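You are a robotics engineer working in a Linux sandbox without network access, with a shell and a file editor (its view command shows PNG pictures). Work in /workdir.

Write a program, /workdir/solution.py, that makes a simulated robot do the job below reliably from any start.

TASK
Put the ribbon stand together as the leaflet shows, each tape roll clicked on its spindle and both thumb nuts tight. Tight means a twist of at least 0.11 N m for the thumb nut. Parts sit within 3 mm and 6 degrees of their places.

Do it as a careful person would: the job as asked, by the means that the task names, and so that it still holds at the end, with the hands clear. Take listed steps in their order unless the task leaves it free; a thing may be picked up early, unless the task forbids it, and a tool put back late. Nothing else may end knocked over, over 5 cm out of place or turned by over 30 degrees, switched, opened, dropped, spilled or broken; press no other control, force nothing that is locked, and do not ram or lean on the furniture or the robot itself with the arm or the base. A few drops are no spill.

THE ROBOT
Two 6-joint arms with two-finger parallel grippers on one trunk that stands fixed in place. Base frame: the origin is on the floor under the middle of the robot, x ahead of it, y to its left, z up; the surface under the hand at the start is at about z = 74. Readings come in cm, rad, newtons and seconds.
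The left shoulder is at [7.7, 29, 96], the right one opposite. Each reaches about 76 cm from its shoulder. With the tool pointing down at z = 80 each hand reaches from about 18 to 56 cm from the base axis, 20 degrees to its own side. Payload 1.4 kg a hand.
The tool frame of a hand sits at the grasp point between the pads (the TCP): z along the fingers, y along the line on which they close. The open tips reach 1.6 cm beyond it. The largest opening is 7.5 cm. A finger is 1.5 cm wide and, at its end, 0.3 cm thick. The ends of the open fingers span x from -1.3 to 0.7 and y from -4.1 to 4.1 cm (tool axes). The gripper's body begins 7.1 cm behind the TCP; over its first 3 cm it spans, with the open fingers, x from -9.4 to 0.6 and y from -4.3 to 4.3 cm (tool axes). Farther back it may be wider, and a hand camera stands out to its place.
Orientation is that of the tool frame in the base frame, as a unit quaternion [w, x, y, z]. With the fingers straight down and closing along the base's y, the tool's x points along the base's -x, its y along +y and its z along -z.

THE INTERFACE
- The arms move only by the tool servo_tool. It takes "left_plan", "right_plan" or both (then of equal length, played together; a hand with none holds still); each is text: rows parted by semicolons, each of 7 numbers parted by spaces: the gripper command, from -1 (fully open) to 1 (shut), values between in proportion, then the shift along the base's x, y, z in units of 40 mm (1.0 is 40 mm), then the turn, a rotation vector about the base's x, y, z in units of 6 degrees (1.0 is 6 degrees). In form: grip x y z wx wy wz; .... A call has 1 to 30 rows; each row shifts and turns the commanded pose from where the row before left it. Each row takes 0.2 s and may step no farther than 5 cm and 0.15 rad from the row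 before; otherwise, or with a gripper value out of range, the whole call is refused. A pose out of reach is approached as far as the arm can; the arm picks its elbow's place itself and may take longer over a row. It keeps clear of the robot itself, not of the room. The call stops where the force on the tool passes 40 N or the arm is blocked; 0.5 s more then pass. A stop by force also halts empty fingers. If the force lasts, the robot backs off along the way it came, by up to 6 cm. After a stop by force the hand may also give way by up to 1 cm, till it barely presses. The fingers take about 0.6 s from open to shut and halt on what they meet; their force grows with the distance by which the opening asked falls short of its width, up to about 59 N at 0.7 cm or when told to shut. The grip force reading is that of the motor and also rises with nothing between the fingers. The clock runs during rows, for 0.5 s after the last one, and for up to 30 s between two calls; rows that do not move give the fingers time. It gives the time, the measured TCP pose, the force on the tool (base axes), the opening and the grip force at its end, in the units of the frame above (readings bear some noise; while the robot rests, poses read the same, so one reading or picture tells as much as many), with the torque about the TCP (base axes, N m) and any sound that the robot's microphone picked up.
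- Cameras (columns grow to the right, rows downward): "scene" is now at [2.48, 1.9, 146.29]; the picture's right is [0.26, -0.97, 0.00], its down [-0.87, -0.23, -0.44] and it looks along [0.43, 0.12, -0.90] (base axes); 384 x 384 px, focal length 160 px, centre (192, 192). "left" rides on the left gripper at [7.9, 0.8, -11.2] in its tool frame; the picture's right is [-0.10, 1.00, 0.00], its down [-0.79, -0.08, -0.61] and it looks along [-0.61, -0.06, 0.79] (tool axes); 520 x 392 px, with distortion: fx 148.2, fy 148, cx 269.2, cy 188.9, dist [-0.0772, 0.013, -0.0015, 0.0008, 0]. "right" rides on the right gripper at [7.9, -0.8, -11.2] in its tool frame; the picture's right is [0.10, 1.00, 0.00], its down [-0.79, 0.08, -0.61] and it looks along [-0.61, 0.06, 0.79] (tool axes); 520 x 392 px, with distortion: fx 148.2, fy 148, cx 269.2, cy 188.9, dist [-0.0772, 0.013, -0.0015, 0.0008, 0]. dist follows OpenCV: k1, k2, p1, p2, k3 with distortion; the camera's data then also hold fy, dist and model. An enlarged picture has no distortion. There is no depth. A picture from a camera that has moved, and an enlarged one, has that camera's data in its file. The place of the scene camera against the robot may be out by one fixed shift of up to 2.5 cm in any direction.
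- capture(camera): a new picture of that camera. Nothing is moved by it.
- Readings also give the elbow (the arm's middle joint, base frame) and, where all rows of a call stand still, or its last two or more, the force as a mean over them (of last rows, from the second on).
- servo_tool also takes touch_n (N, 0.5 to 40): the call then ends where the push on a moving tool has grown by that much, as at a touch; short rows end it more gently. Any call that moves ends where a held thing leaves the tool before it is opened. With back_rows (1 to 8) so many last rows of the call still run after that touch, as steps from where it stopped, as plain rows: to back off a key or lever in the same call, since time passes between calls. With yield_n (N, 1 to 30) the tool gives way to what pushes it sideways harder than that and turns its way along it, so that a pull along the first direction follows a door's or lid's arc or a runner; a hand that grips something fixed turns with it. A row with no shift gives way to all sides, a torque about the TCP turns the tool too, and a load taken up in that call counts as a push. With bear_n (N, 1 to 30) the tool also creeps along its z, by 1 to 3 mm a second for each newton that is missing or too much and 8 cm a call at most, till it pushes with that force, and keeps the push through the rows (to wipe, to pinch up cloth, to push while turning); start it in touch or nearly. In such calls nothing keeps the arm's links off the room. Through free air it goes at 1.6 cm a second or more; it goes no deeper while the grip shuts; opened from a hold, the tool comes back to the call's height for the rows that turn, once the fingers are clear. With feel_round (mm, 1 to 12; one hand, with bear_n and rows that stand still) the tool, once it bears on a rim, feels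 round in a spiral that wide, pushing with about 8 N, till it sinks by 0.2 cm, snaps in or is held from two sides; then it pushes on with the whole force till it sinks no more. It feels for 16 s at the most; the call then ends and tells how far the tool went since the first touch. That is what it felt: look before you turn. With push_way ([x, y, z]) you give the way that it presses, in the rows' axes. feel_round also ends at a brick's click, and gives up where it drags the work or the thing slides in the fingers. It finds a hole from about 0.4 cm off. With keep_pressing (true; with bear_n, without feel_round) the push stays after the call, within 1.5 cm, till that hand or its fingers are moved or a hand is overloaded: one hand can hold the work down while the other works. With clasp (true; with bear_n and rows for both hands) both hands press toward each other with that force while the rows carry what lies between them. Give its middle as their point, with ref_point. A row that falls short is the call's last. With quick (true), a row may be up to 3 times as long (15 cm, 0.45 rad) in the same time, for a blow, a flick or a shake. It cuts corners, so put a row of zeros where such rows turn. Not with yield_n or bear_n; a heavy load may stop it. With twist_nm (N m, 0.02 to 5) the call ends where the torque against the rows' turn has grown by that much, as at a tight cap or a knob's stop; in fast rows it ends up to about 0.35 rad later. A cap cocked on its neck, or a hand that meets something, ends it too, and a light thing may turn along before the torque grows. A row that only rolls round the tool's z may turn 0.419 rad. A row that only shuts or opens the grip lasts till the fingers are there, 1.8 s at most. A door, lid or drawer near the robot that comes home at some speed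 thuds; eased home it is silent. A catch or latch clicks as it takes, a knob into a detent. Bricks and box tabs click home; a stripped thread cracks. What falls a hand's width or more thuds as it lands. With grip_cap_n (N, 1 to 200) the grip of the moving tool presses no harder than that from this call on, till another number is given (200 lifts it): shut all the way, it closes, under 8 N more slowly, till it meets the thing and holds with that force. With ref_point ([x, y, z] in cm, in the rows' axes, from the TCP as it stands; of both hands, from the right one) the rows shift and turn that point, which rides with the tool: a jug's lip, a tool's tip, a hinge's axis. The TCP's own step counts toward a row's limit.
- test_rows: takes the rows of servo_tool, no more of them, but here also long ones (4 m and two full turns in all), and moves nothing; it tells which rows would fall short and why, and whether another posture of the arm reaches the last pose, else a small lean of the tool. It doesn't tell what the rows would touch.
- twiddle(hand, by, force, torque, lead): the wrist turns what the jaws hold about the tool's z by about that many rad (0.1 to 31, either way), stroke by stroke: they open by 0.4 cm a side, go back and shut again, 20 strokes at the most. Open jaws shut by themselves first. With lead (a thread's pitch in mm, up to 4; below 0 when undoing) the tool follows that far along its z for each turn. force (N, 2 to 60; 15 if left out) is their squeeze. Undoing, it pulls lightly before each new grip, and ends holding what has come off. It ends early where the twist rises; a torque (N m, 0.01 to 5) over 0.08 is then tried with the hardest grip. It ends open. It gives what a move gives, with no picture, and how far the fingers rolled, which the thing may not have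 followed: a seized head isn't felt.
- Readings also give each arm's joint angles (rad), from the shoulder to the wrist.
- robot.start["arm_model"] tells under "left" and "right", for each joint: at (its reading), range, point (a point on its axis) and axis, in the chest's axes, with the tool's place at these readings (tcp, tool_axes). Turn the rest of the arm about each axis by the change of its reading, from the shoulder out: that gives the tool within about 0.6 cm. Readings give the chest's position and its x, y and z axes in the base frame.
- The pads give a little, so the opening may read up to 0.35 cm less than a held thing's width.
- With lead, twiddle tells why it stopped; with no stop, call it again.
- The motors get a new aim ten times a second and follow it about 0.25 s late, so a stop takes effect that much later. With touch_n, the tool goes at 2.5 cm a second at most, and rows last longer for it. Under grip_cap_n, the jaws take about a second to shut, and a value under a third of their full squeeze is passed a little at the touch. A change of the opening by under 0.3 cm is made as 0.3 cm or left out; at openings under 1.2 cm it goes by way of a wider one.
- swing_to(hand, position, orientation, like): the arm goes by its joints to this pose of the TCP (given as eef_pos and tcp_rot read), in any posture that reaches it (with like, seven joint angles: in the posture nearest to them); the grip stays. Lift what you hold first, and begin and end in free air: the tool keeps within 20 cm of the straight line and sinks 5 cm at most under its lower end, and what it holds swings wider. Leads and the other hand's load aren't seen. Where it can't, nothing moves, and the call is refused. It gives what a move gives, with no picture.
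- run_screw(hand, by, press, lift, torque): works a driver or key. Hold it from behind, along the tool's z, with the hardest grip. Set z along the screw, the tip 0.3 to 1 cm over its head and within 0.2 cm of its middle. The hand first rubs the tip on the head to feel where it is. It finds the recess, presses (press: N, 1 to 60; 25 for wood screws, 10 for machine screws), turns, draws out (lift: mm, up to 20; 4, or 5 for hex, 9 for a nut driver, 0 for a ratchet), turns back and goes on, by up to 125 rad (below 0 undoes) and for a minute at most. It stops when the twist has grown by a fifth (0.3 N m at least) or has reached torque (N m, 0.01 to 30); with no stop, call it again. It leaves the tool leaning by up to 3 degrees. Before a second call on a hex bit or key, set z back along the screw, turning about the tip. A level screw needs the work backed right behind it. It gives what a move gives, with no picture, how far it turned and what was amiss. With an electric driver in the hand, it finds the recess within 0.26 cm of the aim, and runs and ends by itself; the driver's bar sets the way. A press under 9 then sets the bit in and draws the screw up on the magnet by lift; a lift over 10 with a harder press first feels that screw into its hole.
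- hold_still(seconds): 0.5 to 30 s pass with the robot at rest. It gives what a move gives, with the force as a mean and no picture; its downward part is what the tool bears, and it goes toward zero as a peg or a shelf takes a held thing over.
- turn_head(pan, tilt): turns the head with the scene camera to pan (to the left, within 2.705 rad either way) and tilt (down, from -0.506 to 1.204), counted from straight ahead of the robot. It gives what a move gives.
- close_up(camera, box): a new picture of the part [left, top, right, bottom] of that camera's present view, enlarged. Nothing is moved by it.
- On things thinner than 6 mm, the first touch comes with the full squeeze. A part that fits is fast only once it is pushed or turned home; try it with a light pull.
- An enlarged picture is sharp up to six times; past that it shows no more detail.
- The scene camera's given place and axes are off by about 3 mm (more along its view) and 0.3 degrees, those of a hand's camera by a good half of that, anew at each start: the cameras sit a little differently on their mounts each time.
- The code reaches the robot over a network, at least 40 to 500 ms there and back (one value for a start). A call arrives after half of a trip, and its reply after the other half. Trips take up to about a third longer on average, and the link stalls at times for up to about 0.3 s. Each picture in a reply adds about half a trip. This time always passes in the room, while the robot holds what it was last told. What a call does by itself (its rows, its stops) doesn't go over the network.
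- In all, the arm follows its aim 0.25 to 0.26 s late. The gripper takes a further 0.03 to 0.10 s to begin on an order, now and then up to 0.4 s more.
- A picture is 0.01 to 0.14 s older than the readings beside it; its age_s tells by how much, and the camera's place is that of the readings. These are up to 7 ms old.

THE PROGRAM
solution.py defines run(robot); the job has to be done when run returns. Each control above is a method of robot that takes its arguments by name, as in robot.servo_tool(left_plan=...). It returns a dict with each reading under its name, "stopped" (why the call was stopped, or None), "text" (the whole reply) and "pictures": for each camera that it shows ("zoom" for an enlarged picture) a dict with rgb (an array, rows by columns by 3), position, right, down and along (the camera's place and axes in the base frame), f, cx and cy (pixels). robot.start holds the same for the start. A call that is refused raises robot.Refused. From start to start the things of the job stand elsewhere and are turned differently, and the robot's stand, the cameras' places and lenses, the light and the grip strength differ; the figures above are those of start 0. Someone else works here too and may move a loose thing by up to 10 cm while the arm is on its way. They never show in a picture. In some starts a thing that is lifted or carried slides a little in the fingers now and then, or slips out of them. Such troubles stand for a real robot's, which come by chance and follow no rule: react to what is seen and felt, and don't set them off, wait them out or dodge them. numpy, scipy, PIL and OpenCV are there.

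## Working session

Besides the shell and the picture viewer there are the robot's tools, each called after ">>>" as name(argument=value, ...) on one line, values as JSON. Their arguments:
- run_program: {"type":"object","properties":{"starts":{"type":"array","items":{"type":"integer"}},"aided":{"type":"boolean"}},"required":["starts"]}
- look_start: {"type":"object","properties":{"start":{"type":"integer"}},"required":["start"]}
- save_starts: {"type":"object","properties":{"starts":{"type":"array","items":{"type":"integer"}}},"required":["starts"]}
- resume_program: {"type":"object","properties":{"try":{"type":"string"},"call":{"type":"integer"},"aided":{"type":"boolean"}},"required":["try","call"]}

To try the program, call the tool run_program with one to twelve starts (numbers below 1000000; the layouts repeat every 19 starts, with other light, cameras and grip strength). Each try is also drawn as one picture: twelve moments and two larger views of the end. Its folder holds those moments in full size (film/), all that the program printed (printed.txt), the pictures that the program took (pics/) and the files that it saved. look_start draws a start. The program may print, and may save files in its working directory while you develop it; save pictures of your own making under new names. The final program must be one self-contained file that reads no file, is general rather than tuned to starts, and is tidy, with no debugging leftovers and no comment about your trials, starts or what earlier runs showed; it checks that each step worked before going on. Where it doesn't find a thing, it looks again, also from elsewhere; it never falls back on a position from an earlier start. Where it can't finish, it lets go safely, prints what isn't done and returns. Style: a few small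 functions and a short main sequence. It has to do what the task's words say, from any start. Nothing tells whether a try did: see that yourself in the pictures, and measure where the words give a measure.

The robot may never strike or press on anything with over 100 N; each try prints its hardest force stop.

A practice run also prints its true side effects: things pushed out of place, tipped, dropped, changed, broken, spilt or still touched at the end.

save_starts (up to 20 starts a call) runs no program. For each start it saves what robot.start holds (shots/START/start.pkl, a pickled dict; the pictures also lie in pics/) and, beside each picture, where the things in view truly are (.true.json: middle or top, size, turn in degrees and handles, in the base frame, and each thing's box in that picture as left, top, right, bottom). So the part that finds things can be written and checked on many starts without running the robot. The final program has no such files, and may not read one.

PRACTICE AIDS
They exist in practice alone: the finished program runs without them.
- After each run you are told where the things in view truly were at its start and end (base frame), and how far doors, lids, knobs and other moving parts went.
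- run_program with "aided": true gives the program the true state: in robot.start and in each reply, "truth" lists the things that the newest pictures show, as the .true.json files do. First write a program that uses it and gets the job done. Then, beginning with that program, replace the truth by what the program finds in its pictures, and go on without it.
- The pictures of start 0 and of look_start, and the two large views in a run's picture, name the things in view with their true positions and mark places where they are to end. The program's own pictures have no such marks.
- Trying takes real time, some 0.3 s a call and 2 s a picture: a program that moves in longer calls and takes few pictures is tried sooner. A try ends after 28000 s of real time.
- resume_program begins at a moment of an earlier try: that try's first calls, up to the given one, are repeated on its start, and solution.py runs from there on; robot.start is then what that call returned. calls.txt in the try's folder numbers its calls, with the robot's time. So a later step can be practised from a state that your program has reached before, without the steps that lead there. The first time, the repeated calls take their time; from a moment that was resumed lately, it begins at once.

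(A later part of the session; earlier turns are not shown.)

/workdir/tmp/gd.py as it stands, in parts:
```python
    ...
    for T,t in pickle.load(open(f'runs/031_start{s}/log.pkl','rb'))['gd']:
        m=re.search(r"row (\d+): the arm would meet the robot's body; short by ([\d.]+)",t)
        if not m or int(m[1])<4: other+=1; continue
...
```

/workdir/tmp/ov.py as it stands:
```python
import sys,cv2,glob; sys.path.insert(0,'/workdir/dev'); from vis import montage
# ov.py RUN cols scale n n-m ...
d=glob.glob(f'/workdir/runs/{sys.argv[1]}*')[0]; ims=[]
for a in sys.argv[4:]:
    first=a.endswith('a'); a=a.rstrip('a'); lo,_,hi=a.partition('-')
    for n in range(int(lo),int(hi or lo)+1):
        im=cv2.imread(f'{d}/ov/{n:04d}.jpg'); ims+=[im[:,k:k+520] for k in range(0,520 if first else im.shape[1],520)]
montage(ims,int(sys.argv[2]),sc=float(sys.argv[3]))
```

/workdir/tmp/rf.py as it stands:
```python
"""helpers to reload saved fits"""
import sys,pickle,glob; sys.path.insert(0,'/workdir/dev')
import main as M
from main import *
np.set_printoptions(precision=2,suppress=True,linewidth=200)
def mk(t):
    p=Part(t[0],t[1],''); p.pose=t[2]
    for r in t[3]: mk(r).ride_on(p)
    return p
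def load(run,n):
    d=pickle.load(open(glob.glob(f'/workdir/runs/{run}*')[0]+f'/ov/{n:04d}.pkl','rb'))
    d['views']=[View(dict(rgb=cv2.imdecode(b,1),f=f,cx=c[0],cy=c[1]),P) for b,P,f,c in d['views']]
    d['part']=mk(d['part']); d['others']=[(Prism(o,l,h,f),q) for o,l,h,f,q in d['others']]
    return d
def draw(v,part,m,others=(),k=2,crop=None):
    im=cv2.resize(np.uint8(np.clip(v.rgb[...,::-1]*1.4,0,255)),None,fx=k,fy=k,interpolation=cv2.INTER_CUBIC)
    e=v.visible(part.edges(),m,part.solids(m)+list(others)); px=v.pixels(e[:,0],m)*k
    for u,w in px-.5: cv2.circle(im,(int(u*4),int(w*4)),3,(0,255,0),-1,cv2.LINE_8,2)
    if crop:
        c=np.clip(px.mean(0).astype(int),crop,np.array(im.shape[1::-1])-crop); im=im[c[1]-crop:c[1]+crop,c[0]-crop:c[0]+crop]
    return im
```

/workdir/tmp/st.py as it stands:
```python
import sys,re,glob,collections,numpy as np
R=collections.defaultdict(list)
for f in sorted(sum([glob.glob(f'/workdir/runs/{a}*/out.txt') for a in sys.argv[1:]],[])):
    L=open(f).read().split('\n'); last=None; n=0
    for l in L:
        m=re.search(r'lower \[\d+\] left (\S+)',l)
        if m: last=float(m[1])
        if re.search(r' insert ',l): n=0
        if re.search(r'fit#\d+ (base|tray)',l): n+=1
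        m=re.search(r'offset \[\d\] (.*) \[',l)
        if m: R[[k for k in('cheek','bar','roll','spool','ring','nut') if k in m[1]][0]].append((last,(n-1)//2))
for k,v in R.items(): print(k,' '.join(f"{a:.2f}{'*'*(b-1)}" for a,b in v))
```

```bash
cd /workdir && cat > tmp/ev.sh <<'E'
#!/bin/sh
# ev.sh RUN : compact event list
for d in /workdir/runs/$1*; do echo "## $(basename $d)"; python3 - $d/out.txt <<'P'
import sys,re
o=[]
for l in open(sys.argv[1]):
    w=l.split()
    if not w: continue
    if '=====' in l: o.append('['+w[0]+' '+' '.join(w[4:-2]).replace('install ','').replace(' spool','').replace(' roll','')+']')
    elif 'FAILED' in l: o.append(w[0]+' FAIL:'+' '.join(w[3:]))
    elif 'STOPPED' in l and 'torque grew' not in l: o.append(w[0]+' STOP:'+l.split('):')[-1][:70].strip())
    elif 'HEARD' in l: o.append(' '.join(w[3:]))
    elif 'TEXT' in l: o.append('T:'+l.split('(row')[-1].split(':')[1][:24].replace('the arm would meet','').strip())
    elif 'CRASH' in l: o.append(w[0]+' CRASH')
    elif 'END' in l: o.append('END '+w[1])
    elif ' wiggle' in l: o.append('w')
    elif ' offset' in l:
        v=[float(x) for x in re.findall(r'inf|[\d.]+',l.split('[')[-1])]
        if v[0]>.3 or v[1]>6: o.append(f'off{v}')
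print(' '.join(o))
P
done
E
chmod +x tmp/ev.sh
```

```text
(no output)
```

>>> run_program(starts=[114,116,117,118,119,124,130,132], aided=true)

```text
start 114: the program ran to its end; ended at 1054 s after 759 calls; force stops 0; side effects: none; picture: runs/032_start114/film.png
truly, at the start (base frame, cm): ribbon stand base middle [43.7, 15.2, 78.3], turned 15.0 degrees; stand cheek middle [49.6, -10.6, 77.7], turned -90.0 degrees; stand cheek middle [49.5, -14.8, 77.7], turned -90.0 degrees; stand cheek middle [49.5, -19.0, 77.7], turned -90.0 degrees; tear bar middle [40.9, -15.7, 76.5], turned -90.0 degrees; tape spindle middle [36.2, -11.7, 77.0], turned -90.0 degrees; tape spindle middle [36.1, -19.2, 77.0], turned -90.0 degrees; pink ribbon spool middle [35.5, 44.8, 75.1], turned 28.0 degrees; gold ribbon spool middle [26.4, 33.9, 75.1], turned -58.0 degrees; purple ribbon spool middle [54.9, 37.1, 75.1], turned 141.0 degrees; teal ribbon spool middle [42.3, 32.5, 75.1], turned 143.0 degrees; spacer ring middle [30.2, -11.6, 77.0], turned -90.0 degrees; spacer ring middle [30.1, -19.1, 77.0], turned -90.0 degrees; red tape roll middle [23.2, 19.1, 74.9], turned -91.0 degrees; green tape roll middle [20.7, -3.2, 74.9], turned -67.0 degrees; thumb nut middle [30.8, 0.9, 74.9], turned -21.0 degrees
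truly, at the end (base frame, cm): ribbon stand base middle [41.1, 15.0, 78.3], turned 26.0 degrees; stand cheek middle [31.2, 9.8, 78.1], turned 26.0 degrees; stand cheek middle [34.4, 11.3, 78.1], turned 26.0 degrees; stand cheek middle [37.7, 12.9, 78.1], turned 25.0 degrees; tear bar middle [36.4, 7.2, 80.0], turned -155.0 degrees; tape spindle middle [31.9, 12.5, 80.2], turned 116.0 degrees; tape spindle middle [35.1, 14.1, 80.2], turned -64.0 degrees; pink ribbon spool middle [42.5, 16.2, 77.3], turned -66.0 degrees; gold ribbon spool middle [49.2, 19.4, 77.3], turned -78.0 degrees; purple ribbon spool middle [42.5, 16.2, 80.3], turned 3.0 degrees; teal ribbon spool middle [49.1, 19.4, 80.3], turned -131.0 degrees; spacer ring middle [42.5, 16.2, 78.8], turned -134.0 degrees; spacer ring middle [49.2, 19.5, 78.8], turned 118.0 degrees; red tape roll middle [31.9, 12.5, 80.2], turned 116.0 degrees; green tape roll middle [35.1, 14.1, 80.2], turned -64.0 degrees; thumb nut middle [42.5, 16.2, 83.1], turned -4.0 degrees

start 116: the program ran to its end; ended at 249 s after 176 calls; force stops 0; side effects: none; picture: runs/032_start116/film.png
truly, at the start (base frame, cm): ribbon stand base middle [53.6, 4.8, 78.3], turned -47.0 degrees; stand cheek middle [53.2, -15.3, 77.7], turned -93.0 degrees; stand cheek middle [53.0, -19.5, 77.7], turned -93.0 degrees; stand cheek middle [52.7, -23.7, 77.7], turned -93.0 degrees; tear bar middle [44.3, -20.1, 76.5], turned -93.0 degrees; tape spindle middle [39.7, -15.8, 77.0], turned -93.0 degrees; tape spindle middle [39.3, -23.3, 77.0], turned -93.0 degrees; pink ribbon spool middle [38.0, 27.9, 75.1], turned 139.0 degrees; gold ribbon spool middle [45.2, 37.7, 75.1], turned -94.0 degrees; purple ribbon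 spool middle [71.3, 36.5, 75.1], turned 111.0 degrees; teal ribbon spool middle [58.2, 30.6, 75.1], turned -55.0 degrees; spacer ring middle [33.8, -15.5, 77.0], turned -93.0 degrees; spacer ring middle [33.4, -23.0, 77.0], turned -93.0 degrees; red tape roll middle [33.5, 3.1, 74.9], turned -86.0 degrees; green tape roll middle [35.0, -5.6, 74.9], turned 90.0 degrees; thumb nut middle [34.7, 11.8, 74.9], turned -72.0 degrees
truly, at the end (base frame, cm): ribbon stand base middle [37.7, 15.3, 78.3], turned -9.0 degrees; stand cheek middle [53.2, -15.3, 77.7], turned -93.0 degrees; stand cheek middle [53.0, -19.5, 77.7], turned -93.0 degrees; stand cheek middle [52.7, -23.7, 77.7], turned -93.0 degrees; tear bar middle [44.3, -20.1, 76.5], turned -93.0 degrees; tape spindle middle [39.7, -15.8, 77.0], turned -93.0 degrees; tape spindle middle [39.3, -23.3, 77.0], turned -93.0 degrees; pink ribbon spool middle [38.0, 27.9, 75.1], turned 139.0 degrees; gold ribbon spool middle [45.2, 37.7, 75.1], turned -94.0 degrees; purple ribbon spool middle [71.3, 36.5, 75.1], turned 111.0 degrees; teal ribbon spool middle [58.2, 30.6, 75.1], turned -55.0 degrees; spacer ring middle [33.8, -15.5, 77.0], turned -93.0 degrees; spacer ring middle [33.4, -23.0, 77.0], turned -93.0 degrees; red tape roll middle [33.5, 3.1, 74.9], turned -86.0 degrees; green tape roll middle [35.0, -5.6, 74.9], turned 90.0 degrees; thumb nut middle [32.0, 42.7, 74.9], turned -157.0 degrees
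Stopped: the fingers don't get down to the cheek 1. Not done: cheek 1, cheek 2, cheek 3, bar 1, red roll, green roll, pink spool, gold spool, ring 1, ring 2, purple spool, teal spool, nut 1, nut 2.

start 117: the program ran to its end; ended at 931 s after 750 calls; force stops 0; side effects: none; picture: runs/032_start117/film.png
truly, at the start (base frame, cm): ribbon stand base middle [40.5, 6.0, 78.3], turned -90.0 degrees; stand cheek middle [44.5, -14.2, 77.7], turned -87.0 degrees; stand cheek middle [44.7, -18.4, 77.7], turned -87.0 degrees; stand cheek middle [44.9, -22.6, 77.7], turned -87.0 degrees; tear bar middle [36.2, -19.7, 76.5], turned -87.0 degrees; tape spindle middle [31.2, -16.0, 77.0], turned -87.0 degrees; tape spindle middle [31.5, -23.5, 77.0], turned -87.0 degrees; pink ribbon spool middle [41.8, 25.6, 75.1], turned 112.0 degrees; gold ribbon spool middle [48.2, 35.6, 75.1], turned 55.0 degrees; purple ribbon spool middle [26.4, 25.9, 75.1], turned 65.0 degrees; teal ribbon spool middle [26.1, 35.2, 75.1], turned 58.0 degrees; spacer ring middle [25.2, -16.2, 77.0], turned -87.0 degrees; spacer ring middle [25.5, -23.7, 77.0], turned -87.0 degrees; red tape roll middle [24.9, 11.1, 74.9], turned 41.0 degrees; green tape roll middle [20.6, 0.4, 74.9], turned -110.0 degrees; thumb nut middle [53.1, 9.9, 74.9], turned -113.0 degrees
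truly, at the end (base frame, cm): ribbon stand base middle [40.5, 6.0, 78.3], turned -90.0 degrees; stand cheek middle [40.1, 17.2, 78.1], turned -90.0 degrees; stand cheek middle [40.1, 13.6, 78.1], turned -90.0 degrees; stand cheek middle [40.1, 10.0, 78.1], turned -90.0 degrees; tear bar middle [35.5, 13.6, 80.0], turned -90.0 degrees; tape spindle middle [42.4, 15.4, 80.2], turned 180.0 degrees; tape spindle middle [42.3, 11.7, 80.2], turned 180.0 degrees; pink ribbon spool middle [41.0, 4.1, 77.3], turned 22.0 degrees; gold ribbon spool middle [41.1, -3.2, 77.3], turned -96.0 degrees; purple ribbon spool middle [41.0, 4.2, 80.3], turned -24.0 degrees; teal ribbon spool middle [41.1, -3.2, 80.3], turned -91.0 degrees; spacer ring middle [41.0, 4.2, 78.8], turned 139.0 degrees; spacer ring middle [41.0, -3.2, 78.8], turned -105.0 degrees; red tape roll middle [42.4, 15.4, 80.2], turned 0.0 degrees; green tape roll middle [42.3, 11.7, 80.2], turned 180.0 degrees; thumb nut middle [41.0, 4.2, 83.1], turned 30.0 degrees

start 118: the program ran to its end; ended at 294 s after 197 calls; force stops 0; side effects: rs cheek is still touched; picture: runs/032_start118/film.png
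truly, at the start (base frame, cm): ribbon stand base middle [55.6, 12.4, 78.3], turned -91.0 degrees; stand cheek middle [58.4, -6.3, 77.7], turned -85.0 degrees; stand cheek middle [58.8, -10.5, 77.7], turned -85.0 degrees; stand cheek middle [59.1, -14.6, 77.7], turned -85.0 degrees; tear bar middle [50.3, -12.2, 76.5], turned -85.0 degrees; tape spindle middle [45.2, -8.6, 77.0], turned -85.0 degrees; tape spindle middle [45.8, -16.1, 77.0], turned -85.0 degrees; pink ribbon spool middle [73.9, 37.3, 75.1], turned -79.0 degrees; gold ribbon spool middle [64.6, 35.5, 75.1], turned 151.0 degrees; purple ribbon spool middle [51.8, 34.5, 75.1], turned 138.0 degrees; teal ribbon spool middle [70.0, 26.0, 75.1], turned 150.0 degrees; spacer ring middle [39.2, -9.2, 77.0], turned -85.0 degrees; spacer ring middle [39.8, -16.6, 77.0], turned -85.0 degrees; red tape roll middle [41.3, 13.3, 74.9], turned -12.0 degrees; green tape roll middle [70.5, 6.7, 74.9], turned -146.0 degrees; thumb nut middle [35.3, 20.1, 74.9], turned 178.0 degrees
truly, at the end (base frame, cm): ribbon stand base middle [37.0, 12.0, 78.3], turned -82.0 degrees; stand cheek middle [19.4, -49.6, 98.0], turned -90.0 degrees; stand cheek middle [58.8, -10.5, 77.7], turned -85.0 degrees; stand cheek middle [59.1, -14.6, 77.7], turned -85.0 degrees; tear bar middle [50.3, -12.2, 76.5], turned -85.0 degrees; tape spindle middle [45.2, -8.6, 77.0], turned -85.0 degrees; tape spindle middle [45.8, -16.1, 77.0], turned -85.0 degrees; pink ribbon spool middle [73.9, 37.3, 75.1], turned -79.0 degrees; gold ribbon spool middle [64.6, 35.5, 75.1], turned 151.0 degrees; purple ribbon spool middle [51.8, 34.5, 75.1], turned 138.0 degrees; teal ribbon spool middle [70.0, 26.0, 75.1], turned 150.0 degrees; spacer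 ring middle [39.2, -9.2, 77.0], turned -85.0 degrees; spacer ring middle [39.8, -16.6, 77.0], turned -85.0 degrees; red tape roll middle [48.2, 44.3, 74.9], turned -18.0 degrees; green tape roll middle [70.5, 6.7, 74.9], turned -146.0 degrees; thumb nut middle [39.1, 45.7, 74.9], turned 82.0 degrees
Stopped: something is in the way of the cheek 1. Not done: cheek 1, cheek 2, cheek 3, bar 1, red roll, green roll, pink spool, gold spool, ring 1, ring 2, purple spool, teal spool, nut 1, nut 2.

start 119: the program ran to its end; ended at 572 s after 425 calls; force stops 0; side effects: none; picture: runs/032_start119/film.png
truly, at the start (base frame, cm): ribbon stand base middle [51.8, -4.1, 78.3], turned -91.0 degrees; stand cheek middle [54.3, -24.1, 77.7], turned -90.0 degrees; stand cheek middle [54.3, -28.3, 77.7], turned -90.0 degrees; stand cheek middle [54.3, -32.5, 77.7], turned -90.0 degrees; tear bar middle [45.7, -29.3, 76.5], turned -90.0 degrees; tape spindle middle [40.9, -25.4, 77.0], turned -90.0 degrees; tape spindle middle [40.9, -32.9, 77.0], turned -90.0 degrees; pink ribbon spool middle [59.4, 27.2, 75.1], turned 154.0 degrees; gold ribbon spool middle [48.4, 21.0, 75.1], turned -63.0 degrees; purple ribbon spool middle [37.8, 9.3, 75.1], turned 91.0 degrees; teal ribbon spool middle [63.8, 17.7, 75.1], turned 172.0 degrees; spacer ring middle [34.9, -25.4, 77.0], turned -90.0 degrees; spacer ring middle [34.9, -32.9, 77.0], turned -90.0 degrees; red tape roll middle [31.4, -3.0, 74.9], turned 176.0 degrees; green tape roll middle [33.1, -13.5, 74.9], turned -32.0 degrees; thumb nut middle [38.9, 21.7, 74.9], turned -161.0 degrees
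truly, at the end (base frame, cm): ribbon stand base middle [44.2, -5.6, 78.3], turned -91.0 degrees; stand cheek middle [44.1, 5.6, 78.1], turned -91.0 degrees; stand cheek middle [32.1, 13.6, 74.5], turned 74.0 degrees; stand cheek middle [54.3, -32.5, 77.7], turned -90.0 degrees; tear bar middle [45.7, -29.3, 76.5], turned -90.0 degrees; tape spindle middle [40.9, -25.4, 77.0], turned -90.0 degrees; tape spindle middle [40.9, -32.9, 77.0], turned -90.0 degrees; pink ribbon spool middle [59.4, 27.2, 75.1], turned 154.0 degrees; gold ribbon spool middle [48.4, 21.0, 75.1], turned -63.0 degrees; purple ribbon spool middle [29.6, 8.4, 75.1], turned -123.0 degrees; teal ribbon spool middle [63.8, 17.7, 75.1], turned 172.0 degrees; spacer ring middle [34.9, -25.4, 77.0], turned -90.0 degrees; spacer ring middle [34.9, -32.9, 77.0], turned -90.0 degrees; red tape roll middle [31.4, -3.0, 74.9], turned 176.0 degrees; green tape roll middle [33.1, -13.5, 74.9], turned -32.0 degrees; thumb nut middle [38.9, 21.7, 74.9], turned -161.0 degrees
Stopped: the cheek 2 is not between the fingers. Not done: cheek 2, cheek 3, bar 1, red roll, green roll, pink spool, gold spool, ring 1, ring 2, purple spool, teal spool, nut 1, nut 2.

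start 124: the program ran to its end; ended at 1202 s after 1029 calls; force stops 0; side effects: none; picture: runs/032_start124/film.png
truly, at the start (base frame, cm): ribbon stand base middle [50.5, 1.0, 78.3], turned -90.0 degrees; stand cheek middle [56.5, -17.9, 77.7], turned -92.0 degrees; stand cheek middle [56.4, -22.1, 77.7], turned -92.0 degrees; stand cheek middle [56.3, -26.3, 77.7], turned -92.0 degrees; tear bar middle [47.8, -22.9, 76.5], turned -92.0 degrees; tape spindle middle [43.1, -18.7, 77.0], turned -92.0 degrees; tape spindle middle [42.9, -26.2, 77.0], turned -92.0 degrees; pink ribbon spool middle [57.9, 20.5, 75.1], turned -101.0 degrees; gold ribbon spool middle [38.3, 19.1, 75.1], turned -168.0 degrees; purple ribbon spool middle [42.3, 29.4, 75.1], turned -162.0 degrees; teal ribbon spool middle [53.7, 29.9, 75.1], turned 73.0 degrees; spacer ring middle [37.1, -18.6, 77.0], turned -92.0 degrees; spacer ring middle [36.9, -26.1, 77.0], turned -92.0 degrees; red tape roll middle [31.6, 0.4, 74.9], turned -1.0 degrees; green tape roll middle [32.6, -9.4, 74.9], turned -85.0 degrees; thumb nut middle [61.0, 10.8, 74.9], turned -114.0 degrees
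truly, at the end (base frame, cm): ribbon stand base middle [38.1, 13.6, 78.3], turned -75.0 degrees; stand cheek middle [34.9, 24.3, 78.1], turned -75.0 degrees; stand cheek middle [35.8, 20.8, 78.1], turned -76.0 degrees; stand cheek middle [36.7, 17.3, 78.1], turned -76.0 degrees; tear bar middle [31.3, 19.6, 80.0], turned -76.0 degrees; tape spindle middle [37.4, 23.0, 80.2], turned -165.0 degrees; tape spindle middle [38.4, 19.5, 80.2], turned -166.0 degrees; pink ribbon spool middle [39.0, 11.9, 77.3], turned -60.0 degrees; gold ribbon spool middle [40.9, 4.7, 77.3], turned -49.0 degrees; purple ribbon spool middle [39.0, 11.9, 80.3], turned 106.0 degrees; teal ribbon spool middle [40.9, 4.8, 80.3], turned -137.0 degrees; spacer ring middle [39.0, 12.0, 78.8], turned 177.0 degrees; spacer ring middle [40.9, 4.8, 78.8], turned 92.0 degrees; red tape roll middle [37.4, 23.0, 80.2], turned -165.0 degrees; green tape roll middle [38.4, 19.5, 80.2], turned -166.0 degrees; thumb nut middle [39.0, 11.9, 83.1], turned 105.0 degrees

start 130: the program ran to its end; ended at 971 s after 745 calls; force stops 0; side effects: none; picture: runs/032_start130/film.png
truly, at the start (base frame, cm): ribbon stand base middle [38.9, 13.8, 78.3], turned -98.0 degrees; stand cheek middle [42.7, -8.5, 77.7], turned -91.0 degrees; stand cheek middle [42.6, -12.6, 77.7], turned -91.0 degrees; stand cheek middle [42.5, -16.8, 77.7], turned -91.0 degrees; tear bar middle [34.0, -13.5, 76.5], turned -91.0 degrees; tape spindle middle [29.2, -9.4, 77.0], turned -91.0 degrees; tape spindle middle [29.1, -16.9, 77.0], turned -91.0 degrees; pink ribbon spool middle [36.0, 43.5, 75.1], turned -84.0 degrees; gold ribbon spool middle [55.1, 37.8, 75.1], turned -146.0 degrees; purple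 ribbon spool middle [37.4, 33.6, 75.1], turned 154.0 degrees; teal ribbon spool middle [56.9, 14.1, 75.1], turned -77.0 degrees; spacer ring middle [23.2, -9.2, 77.0], turned -91.0 degrees; spacer ring middle [23.1, -16.7, 77.0], turned -91.0 degrees; red tape roll middle [22.6, 15.6, 74.9], turned 159.0 degrees; green tape roll middle [21.9, 5.2, 74.9], turned -147.0 degrees; thumb nut middle [25.7, 23.7, 74.9], turned -64.0 degrees
truly, at the end (base frame, cm): ribbon stand base middle [38.9, 13.8, 78.3], turned -98.0 degrees; stand cheek middle [40.0, 24.9, 78.1], turned -97.0 degrees; stand cheek middle [39.5, 21.4, 78.1], turned -97.0 degrees; stand cheek middle [39.0, 17.8, 78.1], turned -97.0 degrees; tear bar middle [34.9, 22.0, 80.0], turned -97.0 degrees; tape spindle middle [41.9, 22.8, 80.2], turned -7.0 degrees; tape spindle middle [41.4, 19.3, 80.2], turned 172.0 degrees; pink ribbon spool middle [39.1, 11.9, 77.3], turned -137.0 degrees; gold ribbon spool middle [38.2, 4.5, 77.3], turned -34.0 degrees; purple ribbon spool middle [39.1, 12.0, 80.3], turned 54.0 degrees; teal ribbon spool middle [38.2, 4.5, 80.3], turned -173.0 degrees; spacer ring middle [39.2, 12.0, 78.8], turned 141.0 degrees; spacer ring middle [38.1, 4.5, 78.8], turned 83.0 degrees; red tape roll middle [41.9, 22.8, 80.2], turned 173.0 degrees; green tape roll middle [41.4, 19.3, 80.2], turned 173.0 degrees; thumb nut middle [39.2, 11.9, 83.1], turned -158.0 degrees
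Stopped: no hand can get at the nut 2. Not done: nut 2.

start 132: the program ran to its end; ended at 1048 s after 766 calls; force stops 0; side effects: rs spacer is still touched; picture: runs/032_start132/film.png
truly, at the start (base frame, cm): ribbon stand base middle [47.9, 11.6, 78.3], turned 109.0 degrees; stand cheek middle [53.6, -9.9, 77.7], turned -96.0 degrees; stand cheek middle [53.1, -14.1, 77.7], turned -96.0 degrees; stand cheek middle [52.7, -18.2, 77.7], turned -96.0 degrees; tear bar middle [44.5, -14.1, 76.5], turned -96.0 degrees; tape spindle middle [40.2, -9.6, 77.0], turned -96.0 degrees; tape spindle middle [39.3, -17.0, 77.0], turned -96.0 degrees; pink ribbon spool middle [53.0, 43.1, 75.1], turned -73.0 degrees; gold ribbon spool middle [44.5, 33.8, 75.1], turned -60.0 degrees; purple ribbon spool middle [31.9, 33.2, 75.1], turned 145.0 degrees; teal ribbon spool middle [58.6, 31.8, 75.1], turned 173.0 degrees; spacer ring middle [34.2, -8.9, 77.0], turned -96.0 degrees; spacer ring middle [33.3, -16.3, 77.0], turned -96.0 degrees; red tape roll middle [26.4, 12.6, 74.9], turned -16.0 degrees; green tape roll middle [29.9, 1.1, 74.9], turned -91.0 degrees; thumb nut middle [33.8, 16.1, 74.9], turned -172.0 degrees
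truly, at the end (base frame, cm): ribbon stand base middle [43.8, 10.9, 78.3], turned 58.0 degrees; stand cheek middle [38.3, 1.2, 78.1], turned 59.0 degrees; stand cheek middle [40.2, 4.3, 78.1], turned 58.0 degrees; stand cheek middle [42.1, 7.3, 78.1], turned 59.0 degrees; tear bar middle [44.2, 1.8, 80.0], turned -121.0 degrees; tape spindle middle [37.4, 4.0, 80.2], turned -31.0 degrees; tape spindle middle [39.3, 7.0, 80.2], turned -32.0 degrees; pink ribbon spool middle [44.4, 12.8, 77.3], turned 59.0 degrees; gold ribbon spool middle [48.3, 19.0, 77.3], turned -152.0 degrees; purple ribbon spool middle [31.9, 33.2, 75.1], turned 145.0 degrees; teal ribbon spool middle [58.6, 31.8, 75.1], turned 173.0 degrees; spacer ring middle [44.4, 12.6, 78.8], turned 135.0 degrees; spacer ring middle [22.4, 50.0, 99.6], turned -63.0 degrees; red tape roll middle [37.4, 4.0, 80.2], turned -31.0 degrees; green tape roll middle [39.3, 7.0, 80.2], turned 148.0 degrees; thumb nut middle [33.8, 16.1, 74.9], turned -172.0 degrees
Stopped: the left hand can't get there with the ring 2. Not done: ring 2, purple spool, teal spool, nut 1, nut 2.
```

```bash
cd /workdir && tmp/ev.sh 032; python3 tmp/st.py 032
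```

```text
## 032_start114
[0 g] [34 g] [43 site_base] [82 cheek 1] off[0.5, 3.55] [119 cheek 2] [152 cheek 3] off[0.37, 2.22] [183 bar 1] [213 red] snap [308 green] 312 FAIL:the green roll is not where it was 325 FAIL:the green roll is not where it was 339 FAIL:the green roll is not where it was w w snap [464 pink] [506 gold] [545 ring 1] [583 ring 2] off[0.08, 8.37] [618 purple] [654 teal] [692 nut 1] w [726 nut 2] w END 1053.6
## 032_start116
[0 g] [31 g] [39 site_base] T:the arm can't take that [103 cheek 1] 108 FAIL:the fingers don't get down to the cheek 1 121 FAIL:the fingers don't get down to the cheek 1 134 FAIL:the fingers don't get down to the cheek 1 147 FAIL:the fingers don't get down to the cheek 1 161 FAIL:the fingers don't get down to the cheek 1 174 FAIL:the fingers don't get down to the cheek 1 END 248.7
## 032_start117
[0 g] [33 g] [41 site_base] [41 cheek 1] [86 cheek 2] [119 cheek 3] w [158 bar 1] off[0.87, 1.81] [193 red] snap [293 green] 297 FAIL:the green roll is not where it was 309 FAIL:the green roll is not where it was 321 FAIL:the green roll is not where it was w w snap [450 pink] [489 gold] [530 ring 1] [570 ring 2] [605 purple] [643 teal] [678 nut 1] w [713 nut 2] w END 931.4
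## 032_start118
[0 g] [33 g] [41 site_base] [132 cheek 1] 154 FAIL:something is in the way of the cheek 1 164 FAIL:something is in the way of the cheek 1 164 FAIL:the right hand can't get there with the cheek 1 174 FAIL:something is in the way of the cheek 1 184 FAIL:something is in the way of the cheek 1 195 FAIL:something is in the way of the cheek 1 END 294.2
## 032_start119
[0 g] [34 g] [42 site_base] T:the T:the T:the T:the T:the T:the T:the T:the T:the T:the T:the T:the T:the T:the T:the T:the T:the T:the T:the T:the T:the T:the T:the T:the [169 cheek 1] [204 cheek 2] w w w w w T:the arm can't take that w T:the arm can't take that w w 297 FAIL:the cheek 2 does not go in 341 FAIL:the right hand can't get there with the cheek 2 370 FAIL:the cheek 2 is not where it was 385 FAIL:no hand can get at the cheek 2 398 FAIL:no hand can get at the cheek 2 423 FAIL:the cheek 2 is not between the fingers END 572.2
## 032_start124
[0 g] [30 g] [38 site_base] [111 cheek 1] [170 cheek 2] [199 cheek 3] [238 bar 1] w w w w w w w off[1.07, 1.38] [344 red] snap [442 green] w w w w w w snap [612 pink] [650 gold] [690 ring 1] w [729 ring 2] [766 purple] [800 teal] [836 nut 1] w w w w w w w w 939 FAIL:the nut 1 does not go in w off[0.4, 0.46] [994 nut 2] w off[0.42, 1.05] END 1201.9
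## 032_start130
[0 g] [33 g] [41 site_base] [41 cheek 1] [74 cheek 2] [115 cheek 3] w w [154 bar 1] off[1.52, 1.28] [189 red] snap [293 green] 297 FAIL:the green roll is not where it was snap w w w w [446 pink] [487 gold] [528 ring 1] [566 ring 2] [601 purple] [638 teal] [673 nut 1] w [709 nut 2] 709 FAIL:no hand can get at the nut 2 717 FAIL:no hand can get at the nut 2 724 FAIL:no hand can get at the nut 2 731 FAIL:no hand can get at the nut 2 738 FAIL:no hand can get at the nut 2 745 FAIL:no hand can get at the nut 2 END 947.7
## 032_start132
[0 g] [35 g] [43 site_base] [110 cheek 1] [142 cheek 2] off[0.45, 3.55] [179 cheek 3] off[0.33, 2.65] [218 bar 1] off[0.6, 1.84] [252 red] snap w w w w w w w [416 green] snap [524 pink] [566 gold] [607 ring 1] [642 ring 2] w w w w w w w w 752 FAIL:the ring 2 does not go in 764 FAIL:something is in the way of the ring 2 764 FAIL:the left hand can't get there with the ring 2 764 FAIL:the left hand can't get there with the ring 2 764 FAIL:the left hand can't get there with the ring 2 764 FAIL:the left hand can't get there with the ring 2 END 1047.4
cheek 0.73 0.64 0.73 0.64 0.82 0.70 0.71 0.84 0.84 0.53 0.73 0.72 0.52 0.88 0.71 0.78
bar 0.49 0.84 0.57*** 0.84 0.25
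roll 0.80 0.75 0.78 0.71 0.91 0.86 0.80 0.81 0.87*** 0.91
spool 0.89 0.97 0.71 0.79 0.93 0.98 0.99 0.82 1.11 0.94 0.99 0.83 1.05 0.94 0.98 1.02 0.95 1.03
ring 0.79 0.85 0.68 0.82 1.14 0.58 0.88 0.59 1.10
nut 0.78 0.75 0.68 0.76 0.99 0.87 0.89
```

```bash
cd /workdir && lg(){ awk -v a=$2 -v b=$3 '$1>=a && $1<=b' runs/032_start$1/out.txt | sed 's/  */ /g; s/\[ /[/g; s/ \]/]/g' | cut -c1-${4:-190}; }; lg 116 88 108; echo; lg 118 118 154
```

```text
 92 138.4 TEXT ["right hand out of reach, approached as far as the arm can: row 1 (row 1: the arm can't take that pose from this posture; short by 0.4 cm and 0.017 rad)"]
 92 138.4 base down [0. 0. 0. 0. 0. 0.] [3.3 7.6 -9.7] [0.31 0.43 -0.67 4.29 -0.97 -0.89]
 94 141.3 take_stock 
 96 149.1 cross [2] right err [-0.2 -0.36 -0.29 0.12 0.9 0.05] q [-44. 2. 97. 80. 90. -44.] lead [-1.2 -2.4 -4.9 2.5 7.8 -1.3]
 103 149.1 take_stock [9] base[36.9 16.2] tray[45.7 -19.1] red roll[32.9 3.9] green roll[34.7 -4.9] pink spool[36.7 28.9] gold spool[43.7 38.9] purple spool[70.2 38.7] teal spool[57.1 32.2] 
 103 149.1 ===== 4 install cheek 1 real 161
 103 149.1 route [0] cheek 1 right spot None [0.87 1. 0.75] None
 103 149.1 pick right cheek 1 
 104 156.5 cross [1] right err [0.32 0.26 -0.21 0.13 -0.54 -0.16] q [19. 49. 65. 47. 97. 19.] lead [-0.9 -2.2 -5.1 3.1 7.1 -0.8]
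 105 156.5 fit#16 cheek 1 0.85 d [0.18 0.12 -0.15 0.21 -0.17 -0.04] | true [53.2, -15.3, 77.7] y-93 t0 err [0.17 1.41 -0.11]
 106 158.5 lower [1] left 3.86 err [-0.19 -1.84 -7.88 2.75 5.31 -0.43] F[-2.5 -0.9 -1.5] lead [-0.9 -2.4 -4.3 3.3 6.8 -0.9]
 107 158.5 fit#17 cheek 1 0.86 d [0.01 -0.09 0.03 0.02 -0.05 0.17] | true [53.2, -15.3, 77.7] y-93 t0 err [0.18 1.31 -0.08]
 108 160.4 lower [1] left 9.35 err [-0.88 -4. -13.52 4.82 11.24 -0.42] F[-1.4 -1.7 -1.2] lead [-1. -2.2 -4.5 3. 6.8 -0.8]
 108 160.4 FAILED the fingers don't get down to the cheek 1
 108 160.4 recover 
 108 160.4 take_stock 

 120 187.1 base down [2.26 -1.03 -0.04 -1.34 -4.39 -0.71] [-7.1 5.3 4.6] [0.72 -0.33 0.04 -0.93 -3.91 -1.24]
 123 191.9 take_stock 
 125 197.4 cross [2] left err [-0.09 0.16 -0.11 0.24 -0.14 0.11] q [-44. 3. 97. 80. 90. -44.] lead [-0. 0.1 0.2 0. -0.5 0.1]
 132 197.4 take_stock [9] base[37.3 12.6] tray[52. -11.5] red roll[48.2 45.2] green roll[71. 7.6] pink spool[73.8 38.2] gold spool[64.7 36.4] purple spool[51.9 35.4] teal spool[70.1 26.9] nu
 132 197.4 ===== 4 install cheek 1 real 193
 132 197.4 route [0] cheek 1 right spot [51.33 6.67] [0.74 1. 0.59] 0.9677235577100527
 132 197.4 pick right cheek 1 
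 133 208.1 cross [1] right err [0.2 -0.18 -0.13 0.1 -0.05 -0.12] q [26. 65. 38. 49. 100. 18.] lead [0.1 -0.1 -0. 0.1 -0.1 0.1]
 134 208.1 fit#19 cheek 1 0.90 d [0.08 -0.02 -0.01 0. 0.77 -0.01] | true [58.4, -6.3, 77.7] y-85 t0 err [0.55 0.77 0.05]
 138 213.9 lower [4] left -0.21 err [0.17 -0.14 0.21 0.12 -0.56 -0.4] F[5.2 1.2 0.6] lead [0.1 -0.3 -0.2 0.1 0. -0.1]
 139 213.9 fit#20 cheek 1 0.78 d [-0.12 -0.11 0.09 -0.08 -0.07 0.04] | true [58.4, -6.3, 77.7] y-85 t0 err [0.43 0.66 0.14]
 143 219.1 lower [4] left -0.08 err [0.11 0.05 0.08 0.04 -0.19 0.01] F[-2.5 -0.9 -0.7] lead [0. -0.1 -0.1 -0.2 -0.2 0.]
 144 220.4 pick [12] [59.54 -5.6 79.22] yaw 6 tilt 29 F[-1.5 -1.8 -0.1] w 0.93
 144 220.4 put_down right 
 148 227.4 cross [3] right err [0.11 -0.19 -0.67 -0.46 0.39 -0.08] q [37. 62. 48. 42. 78. -22.] lead [0.1 0.2 -0.1 -0. -0.2 0.4]
 149 227.4 fit#21 cheek 1 0.55 d [0.13 0.24 -0.03 2.55 0.67 0.45] | true [50.8, 5.5, 78.9] y-29 t8 err [0.17 0.73 1.84]
 153 232.9 lower [4] left 1.62 err [-0.13 -0.08 -2.23 -0.08 0.13 -0.05] F[-6.1 -3.5 -0.1] lead [-0.1 0.1 -0.9 -0.5 0.2 0.2]
 154 234.1 lower [1] left 3.43 err [-0.01 -0.02 -3.31 0.31 -0.32 -0.04] F[-0.5 -1.2 -0.7] lead [0. 0.1 -0.2 -0.1 -0.3 0.2]
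 154 234.1 FAILED something is in the way of the cheek 1
 154 234.1 recover 
 154 234.1 put_down right 
```

```bash
cd /workdir && cat > tmp/lg.sh <<'E'
#!/bin/sh
# lg.sh RUN_START from to [width]
awk -v a=$2 -v b=$3 '$1>=a && $1<=b' /workdir/runs/$1*/out.txt | sed -E 's/^ *([0-9]+) +[0-9.]+ +/\1 /; s/ +/ /g; s/\[ /[/g; s/ \]/]/g; s/([-[ ])0\./\1./g' | cut -c1-${4:-170}
E
chmod +x tmp/lg.sh; tmp/lg.sh 032_start118 154 176 | grep fit; tmp/lg.sh 032_start119 204 262; python3 tmp/ov.py 032_start118 4 0.7 20-23
```

```text
158 fit#22 cheek 1 .57 d [-.07 .03 .09 1.52 -1.36 .47] | true [49.5, 1.8, 78.6] y-35 t6 err [.3 .55 1.98]
168 fit#23 cheek 1 .57 d [. -.01 -.06 -1.16 -.86 -.22] | true [31.1, -10.2, 78.7] y15 t4 err [.27 .37 1.87]
204 fit#26 base .87 d [-.05 -.04 .17 .16 .65 -.03] | true [44.2, -5.6, 78.3] y-91 t0 err [-.54 -.8 .16]
204 fit#27 cheek 1 .92 d [.13 .07 -.01 .12 -.36 .11] | true [44.1, 5.6, 78.1] y-91 t0 err [-.28 -.73 .23]
204 offset [2] cheek 1 [.14 .4]
204 ===== 5 install cheek 2 real 265
204 route [0] cheek 2 right spot None [.87 .54 .47] None
204 pick right cheek 2 
207 cross [3] right err [-.06 .07 -.42 -.32 .11 -.08] q [1. 54. 55. 61. 90. 1.] lead [-. -. .1 -. -.2 -.1]
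208 fit#28 cheek 2 .91 d [.12 -.44 -.06 -.3 .42 .32] | true [54.3, -28.3, 77.7] y-90 t0 err [-.94 -1.41 -.]
211 lower [3] left .08 err [-.05 -.04 -.08 .06 -.41 -.07] F[-4.6 -.1 .] lead [-.1 -.1 -.4 -.1 -.1 -.5]
212 fit#29 cheek 2 .86 d [.07 -. -.15 -.17 -.11 -.31] | true [54.3, -28.3, 77.7] y-90 t0 err [-.88 -1.4 -.15]
215 lower [3] left -.11 err [.12 .05 .11 .1 -.05 .21] F[-5.8 . .7] lead [-.1 . -.2 -.1 .2 -.3]
216 pick [12] [54.48 -29.69 78.98] yaw -1 tilt 10 F[.8 .6 .1] w .92
216 insert right 
220 cross [3] right err [. -.1 .3 -.01 .02 -.02] q [38. 59. 50. 63. 97. 40.] lead [-.2 -. .3 -.3 . -.4]
222 fit#30 cheek 2 .64 d [-.04 -.08 -.31 -.09 -1.05 .78] | true [43.9, 2.0, 79.7] y-91 t8 err [-.41 -.73 1.23]
222 fit#31 base .74 d [-.04 -.02 .14 -.03 .84 .23] | true [44.2, -5.6, 78.3] y-91 t0 err [-.52 -.76 .14]
224 lower [2] left -.03 err [.02 .14 .03 .35 -.17 .27] F[-7.5 -6.2 -1.1] lead [-.1 .2 . .5 .2 -.3]
225 fit#32 cheek 2 .61 d [.02 .09 .05 .28 -.14 .02] | true [43.9, 2.0, 78.9] y-92 t6 err [-.35 -.82 1.16]
225 fit#33 base .81 d [.06 -.07 -.02 .18 .24 -.47] | true [44.2, -5.6, 78.3] y-91 t0 err [-.43 -.84 .12]
232 lower [7] left .62 err [-.03 .03 -.66 -.11 -.02 -.12] F[-3.8 -2.3 1.2] lead [.2 -. -.3 -.3 -.2 -.9]
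235 lower [3] left 2.45 err [-.05 .03 -2.88 -.11 .09 -.01] F[-1.2 -1.1 -1.4] lead [.1 -. -.7 -.5 -.1 -.7]
236 wiggle [1] .45 [44.91 1.08 81.74] yaw -3 tilt 8 F[-2.9 -2.1 1.5]
238 lower [2] left 2.51 err [-.1 .07 -2.55 -.22 .21 -.02] F[-7.9 -6.2 .7] lead [-.1 -. -.3 -.8 .2 -.6]
239 wiggle [1] .65 [44.86 1.1 81.69] yaw -3 tilt 8 F[-6. -5.3 1.6]
241 lower [2] left 2.47 err [-.12 -. -2.82 .12 -.03 .] F[-5.7 -4.6 -.9] lead [-.1 -.1 -.6 -.6 .5 -.6]
245 fit#34 cheek 2 .61 d [-.05 -.1 -.02 -.41 -1.64 .12] | true [43.8, 1.7, 79.6] y-92 t5 err [-.32 -.85 1.14]
245 fit#35 base .83 d [.02 -.04 .2 .23 .89 .03] | true [44.2, -5.6, 78.3] y-91 t0 err [-.43 -.89 .2]
247 lower [2] left .07 err [-.01 -.05 -.07 .3 .16 -.19] F[4. 2.7 1.1] lead [-.1 -.1 -.2 .1 .4 -.3]
248 fit#36 cheek 2 .55 d [.04 -.01 .03 .16 .89 -.05] | true [44.1, 2.0, 79.1] y-92 t4 err [-.32 -.85 1.13]
248 fit#37 base .80 d [.03 .05 -.04 -.05 .03 -.02] | true [44.2, -5.6, 78.3] y-91 t0 err [-.39 -.84 .15]
252 lower [4] left .64 err [.18 -.06 -.71 -.22 -.1 -.29] F[3.6 3.4 -.1] lead [.1 -.1 -.4 -.5 -.1 -.8]
255 lower [3] left 2.50 err [-.05 -.03 -3.06 .03 .48 -.05] F[-2.8 -3.7 1.3] lead [.1 . -.9 -.7 .1 -.5]
256 wiggle [1] .45 [45.03 1.15 81.73] yaw -3 tilt 8 F[-2.4 -2.3 2.]
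258 lower [2] left 2.45 err [-.09 .02 -2.85 .26 .58 -.05] F[.7 -.8 .3] lead [-.1 . -.7 -.1 .7 -.6]
259 wiggle [1] .65 [44.99 1.15 81.72] yaw -4 tilt 7 F[-2.1 -1.9 1.2]
261 lower [2] left 2.48 err [-.01 -.02 -2.57 -.09 .25 -.17] F[-5.3 -3.5 .] lead [-.2 -. -.4 -.6 .6 -.8]
```

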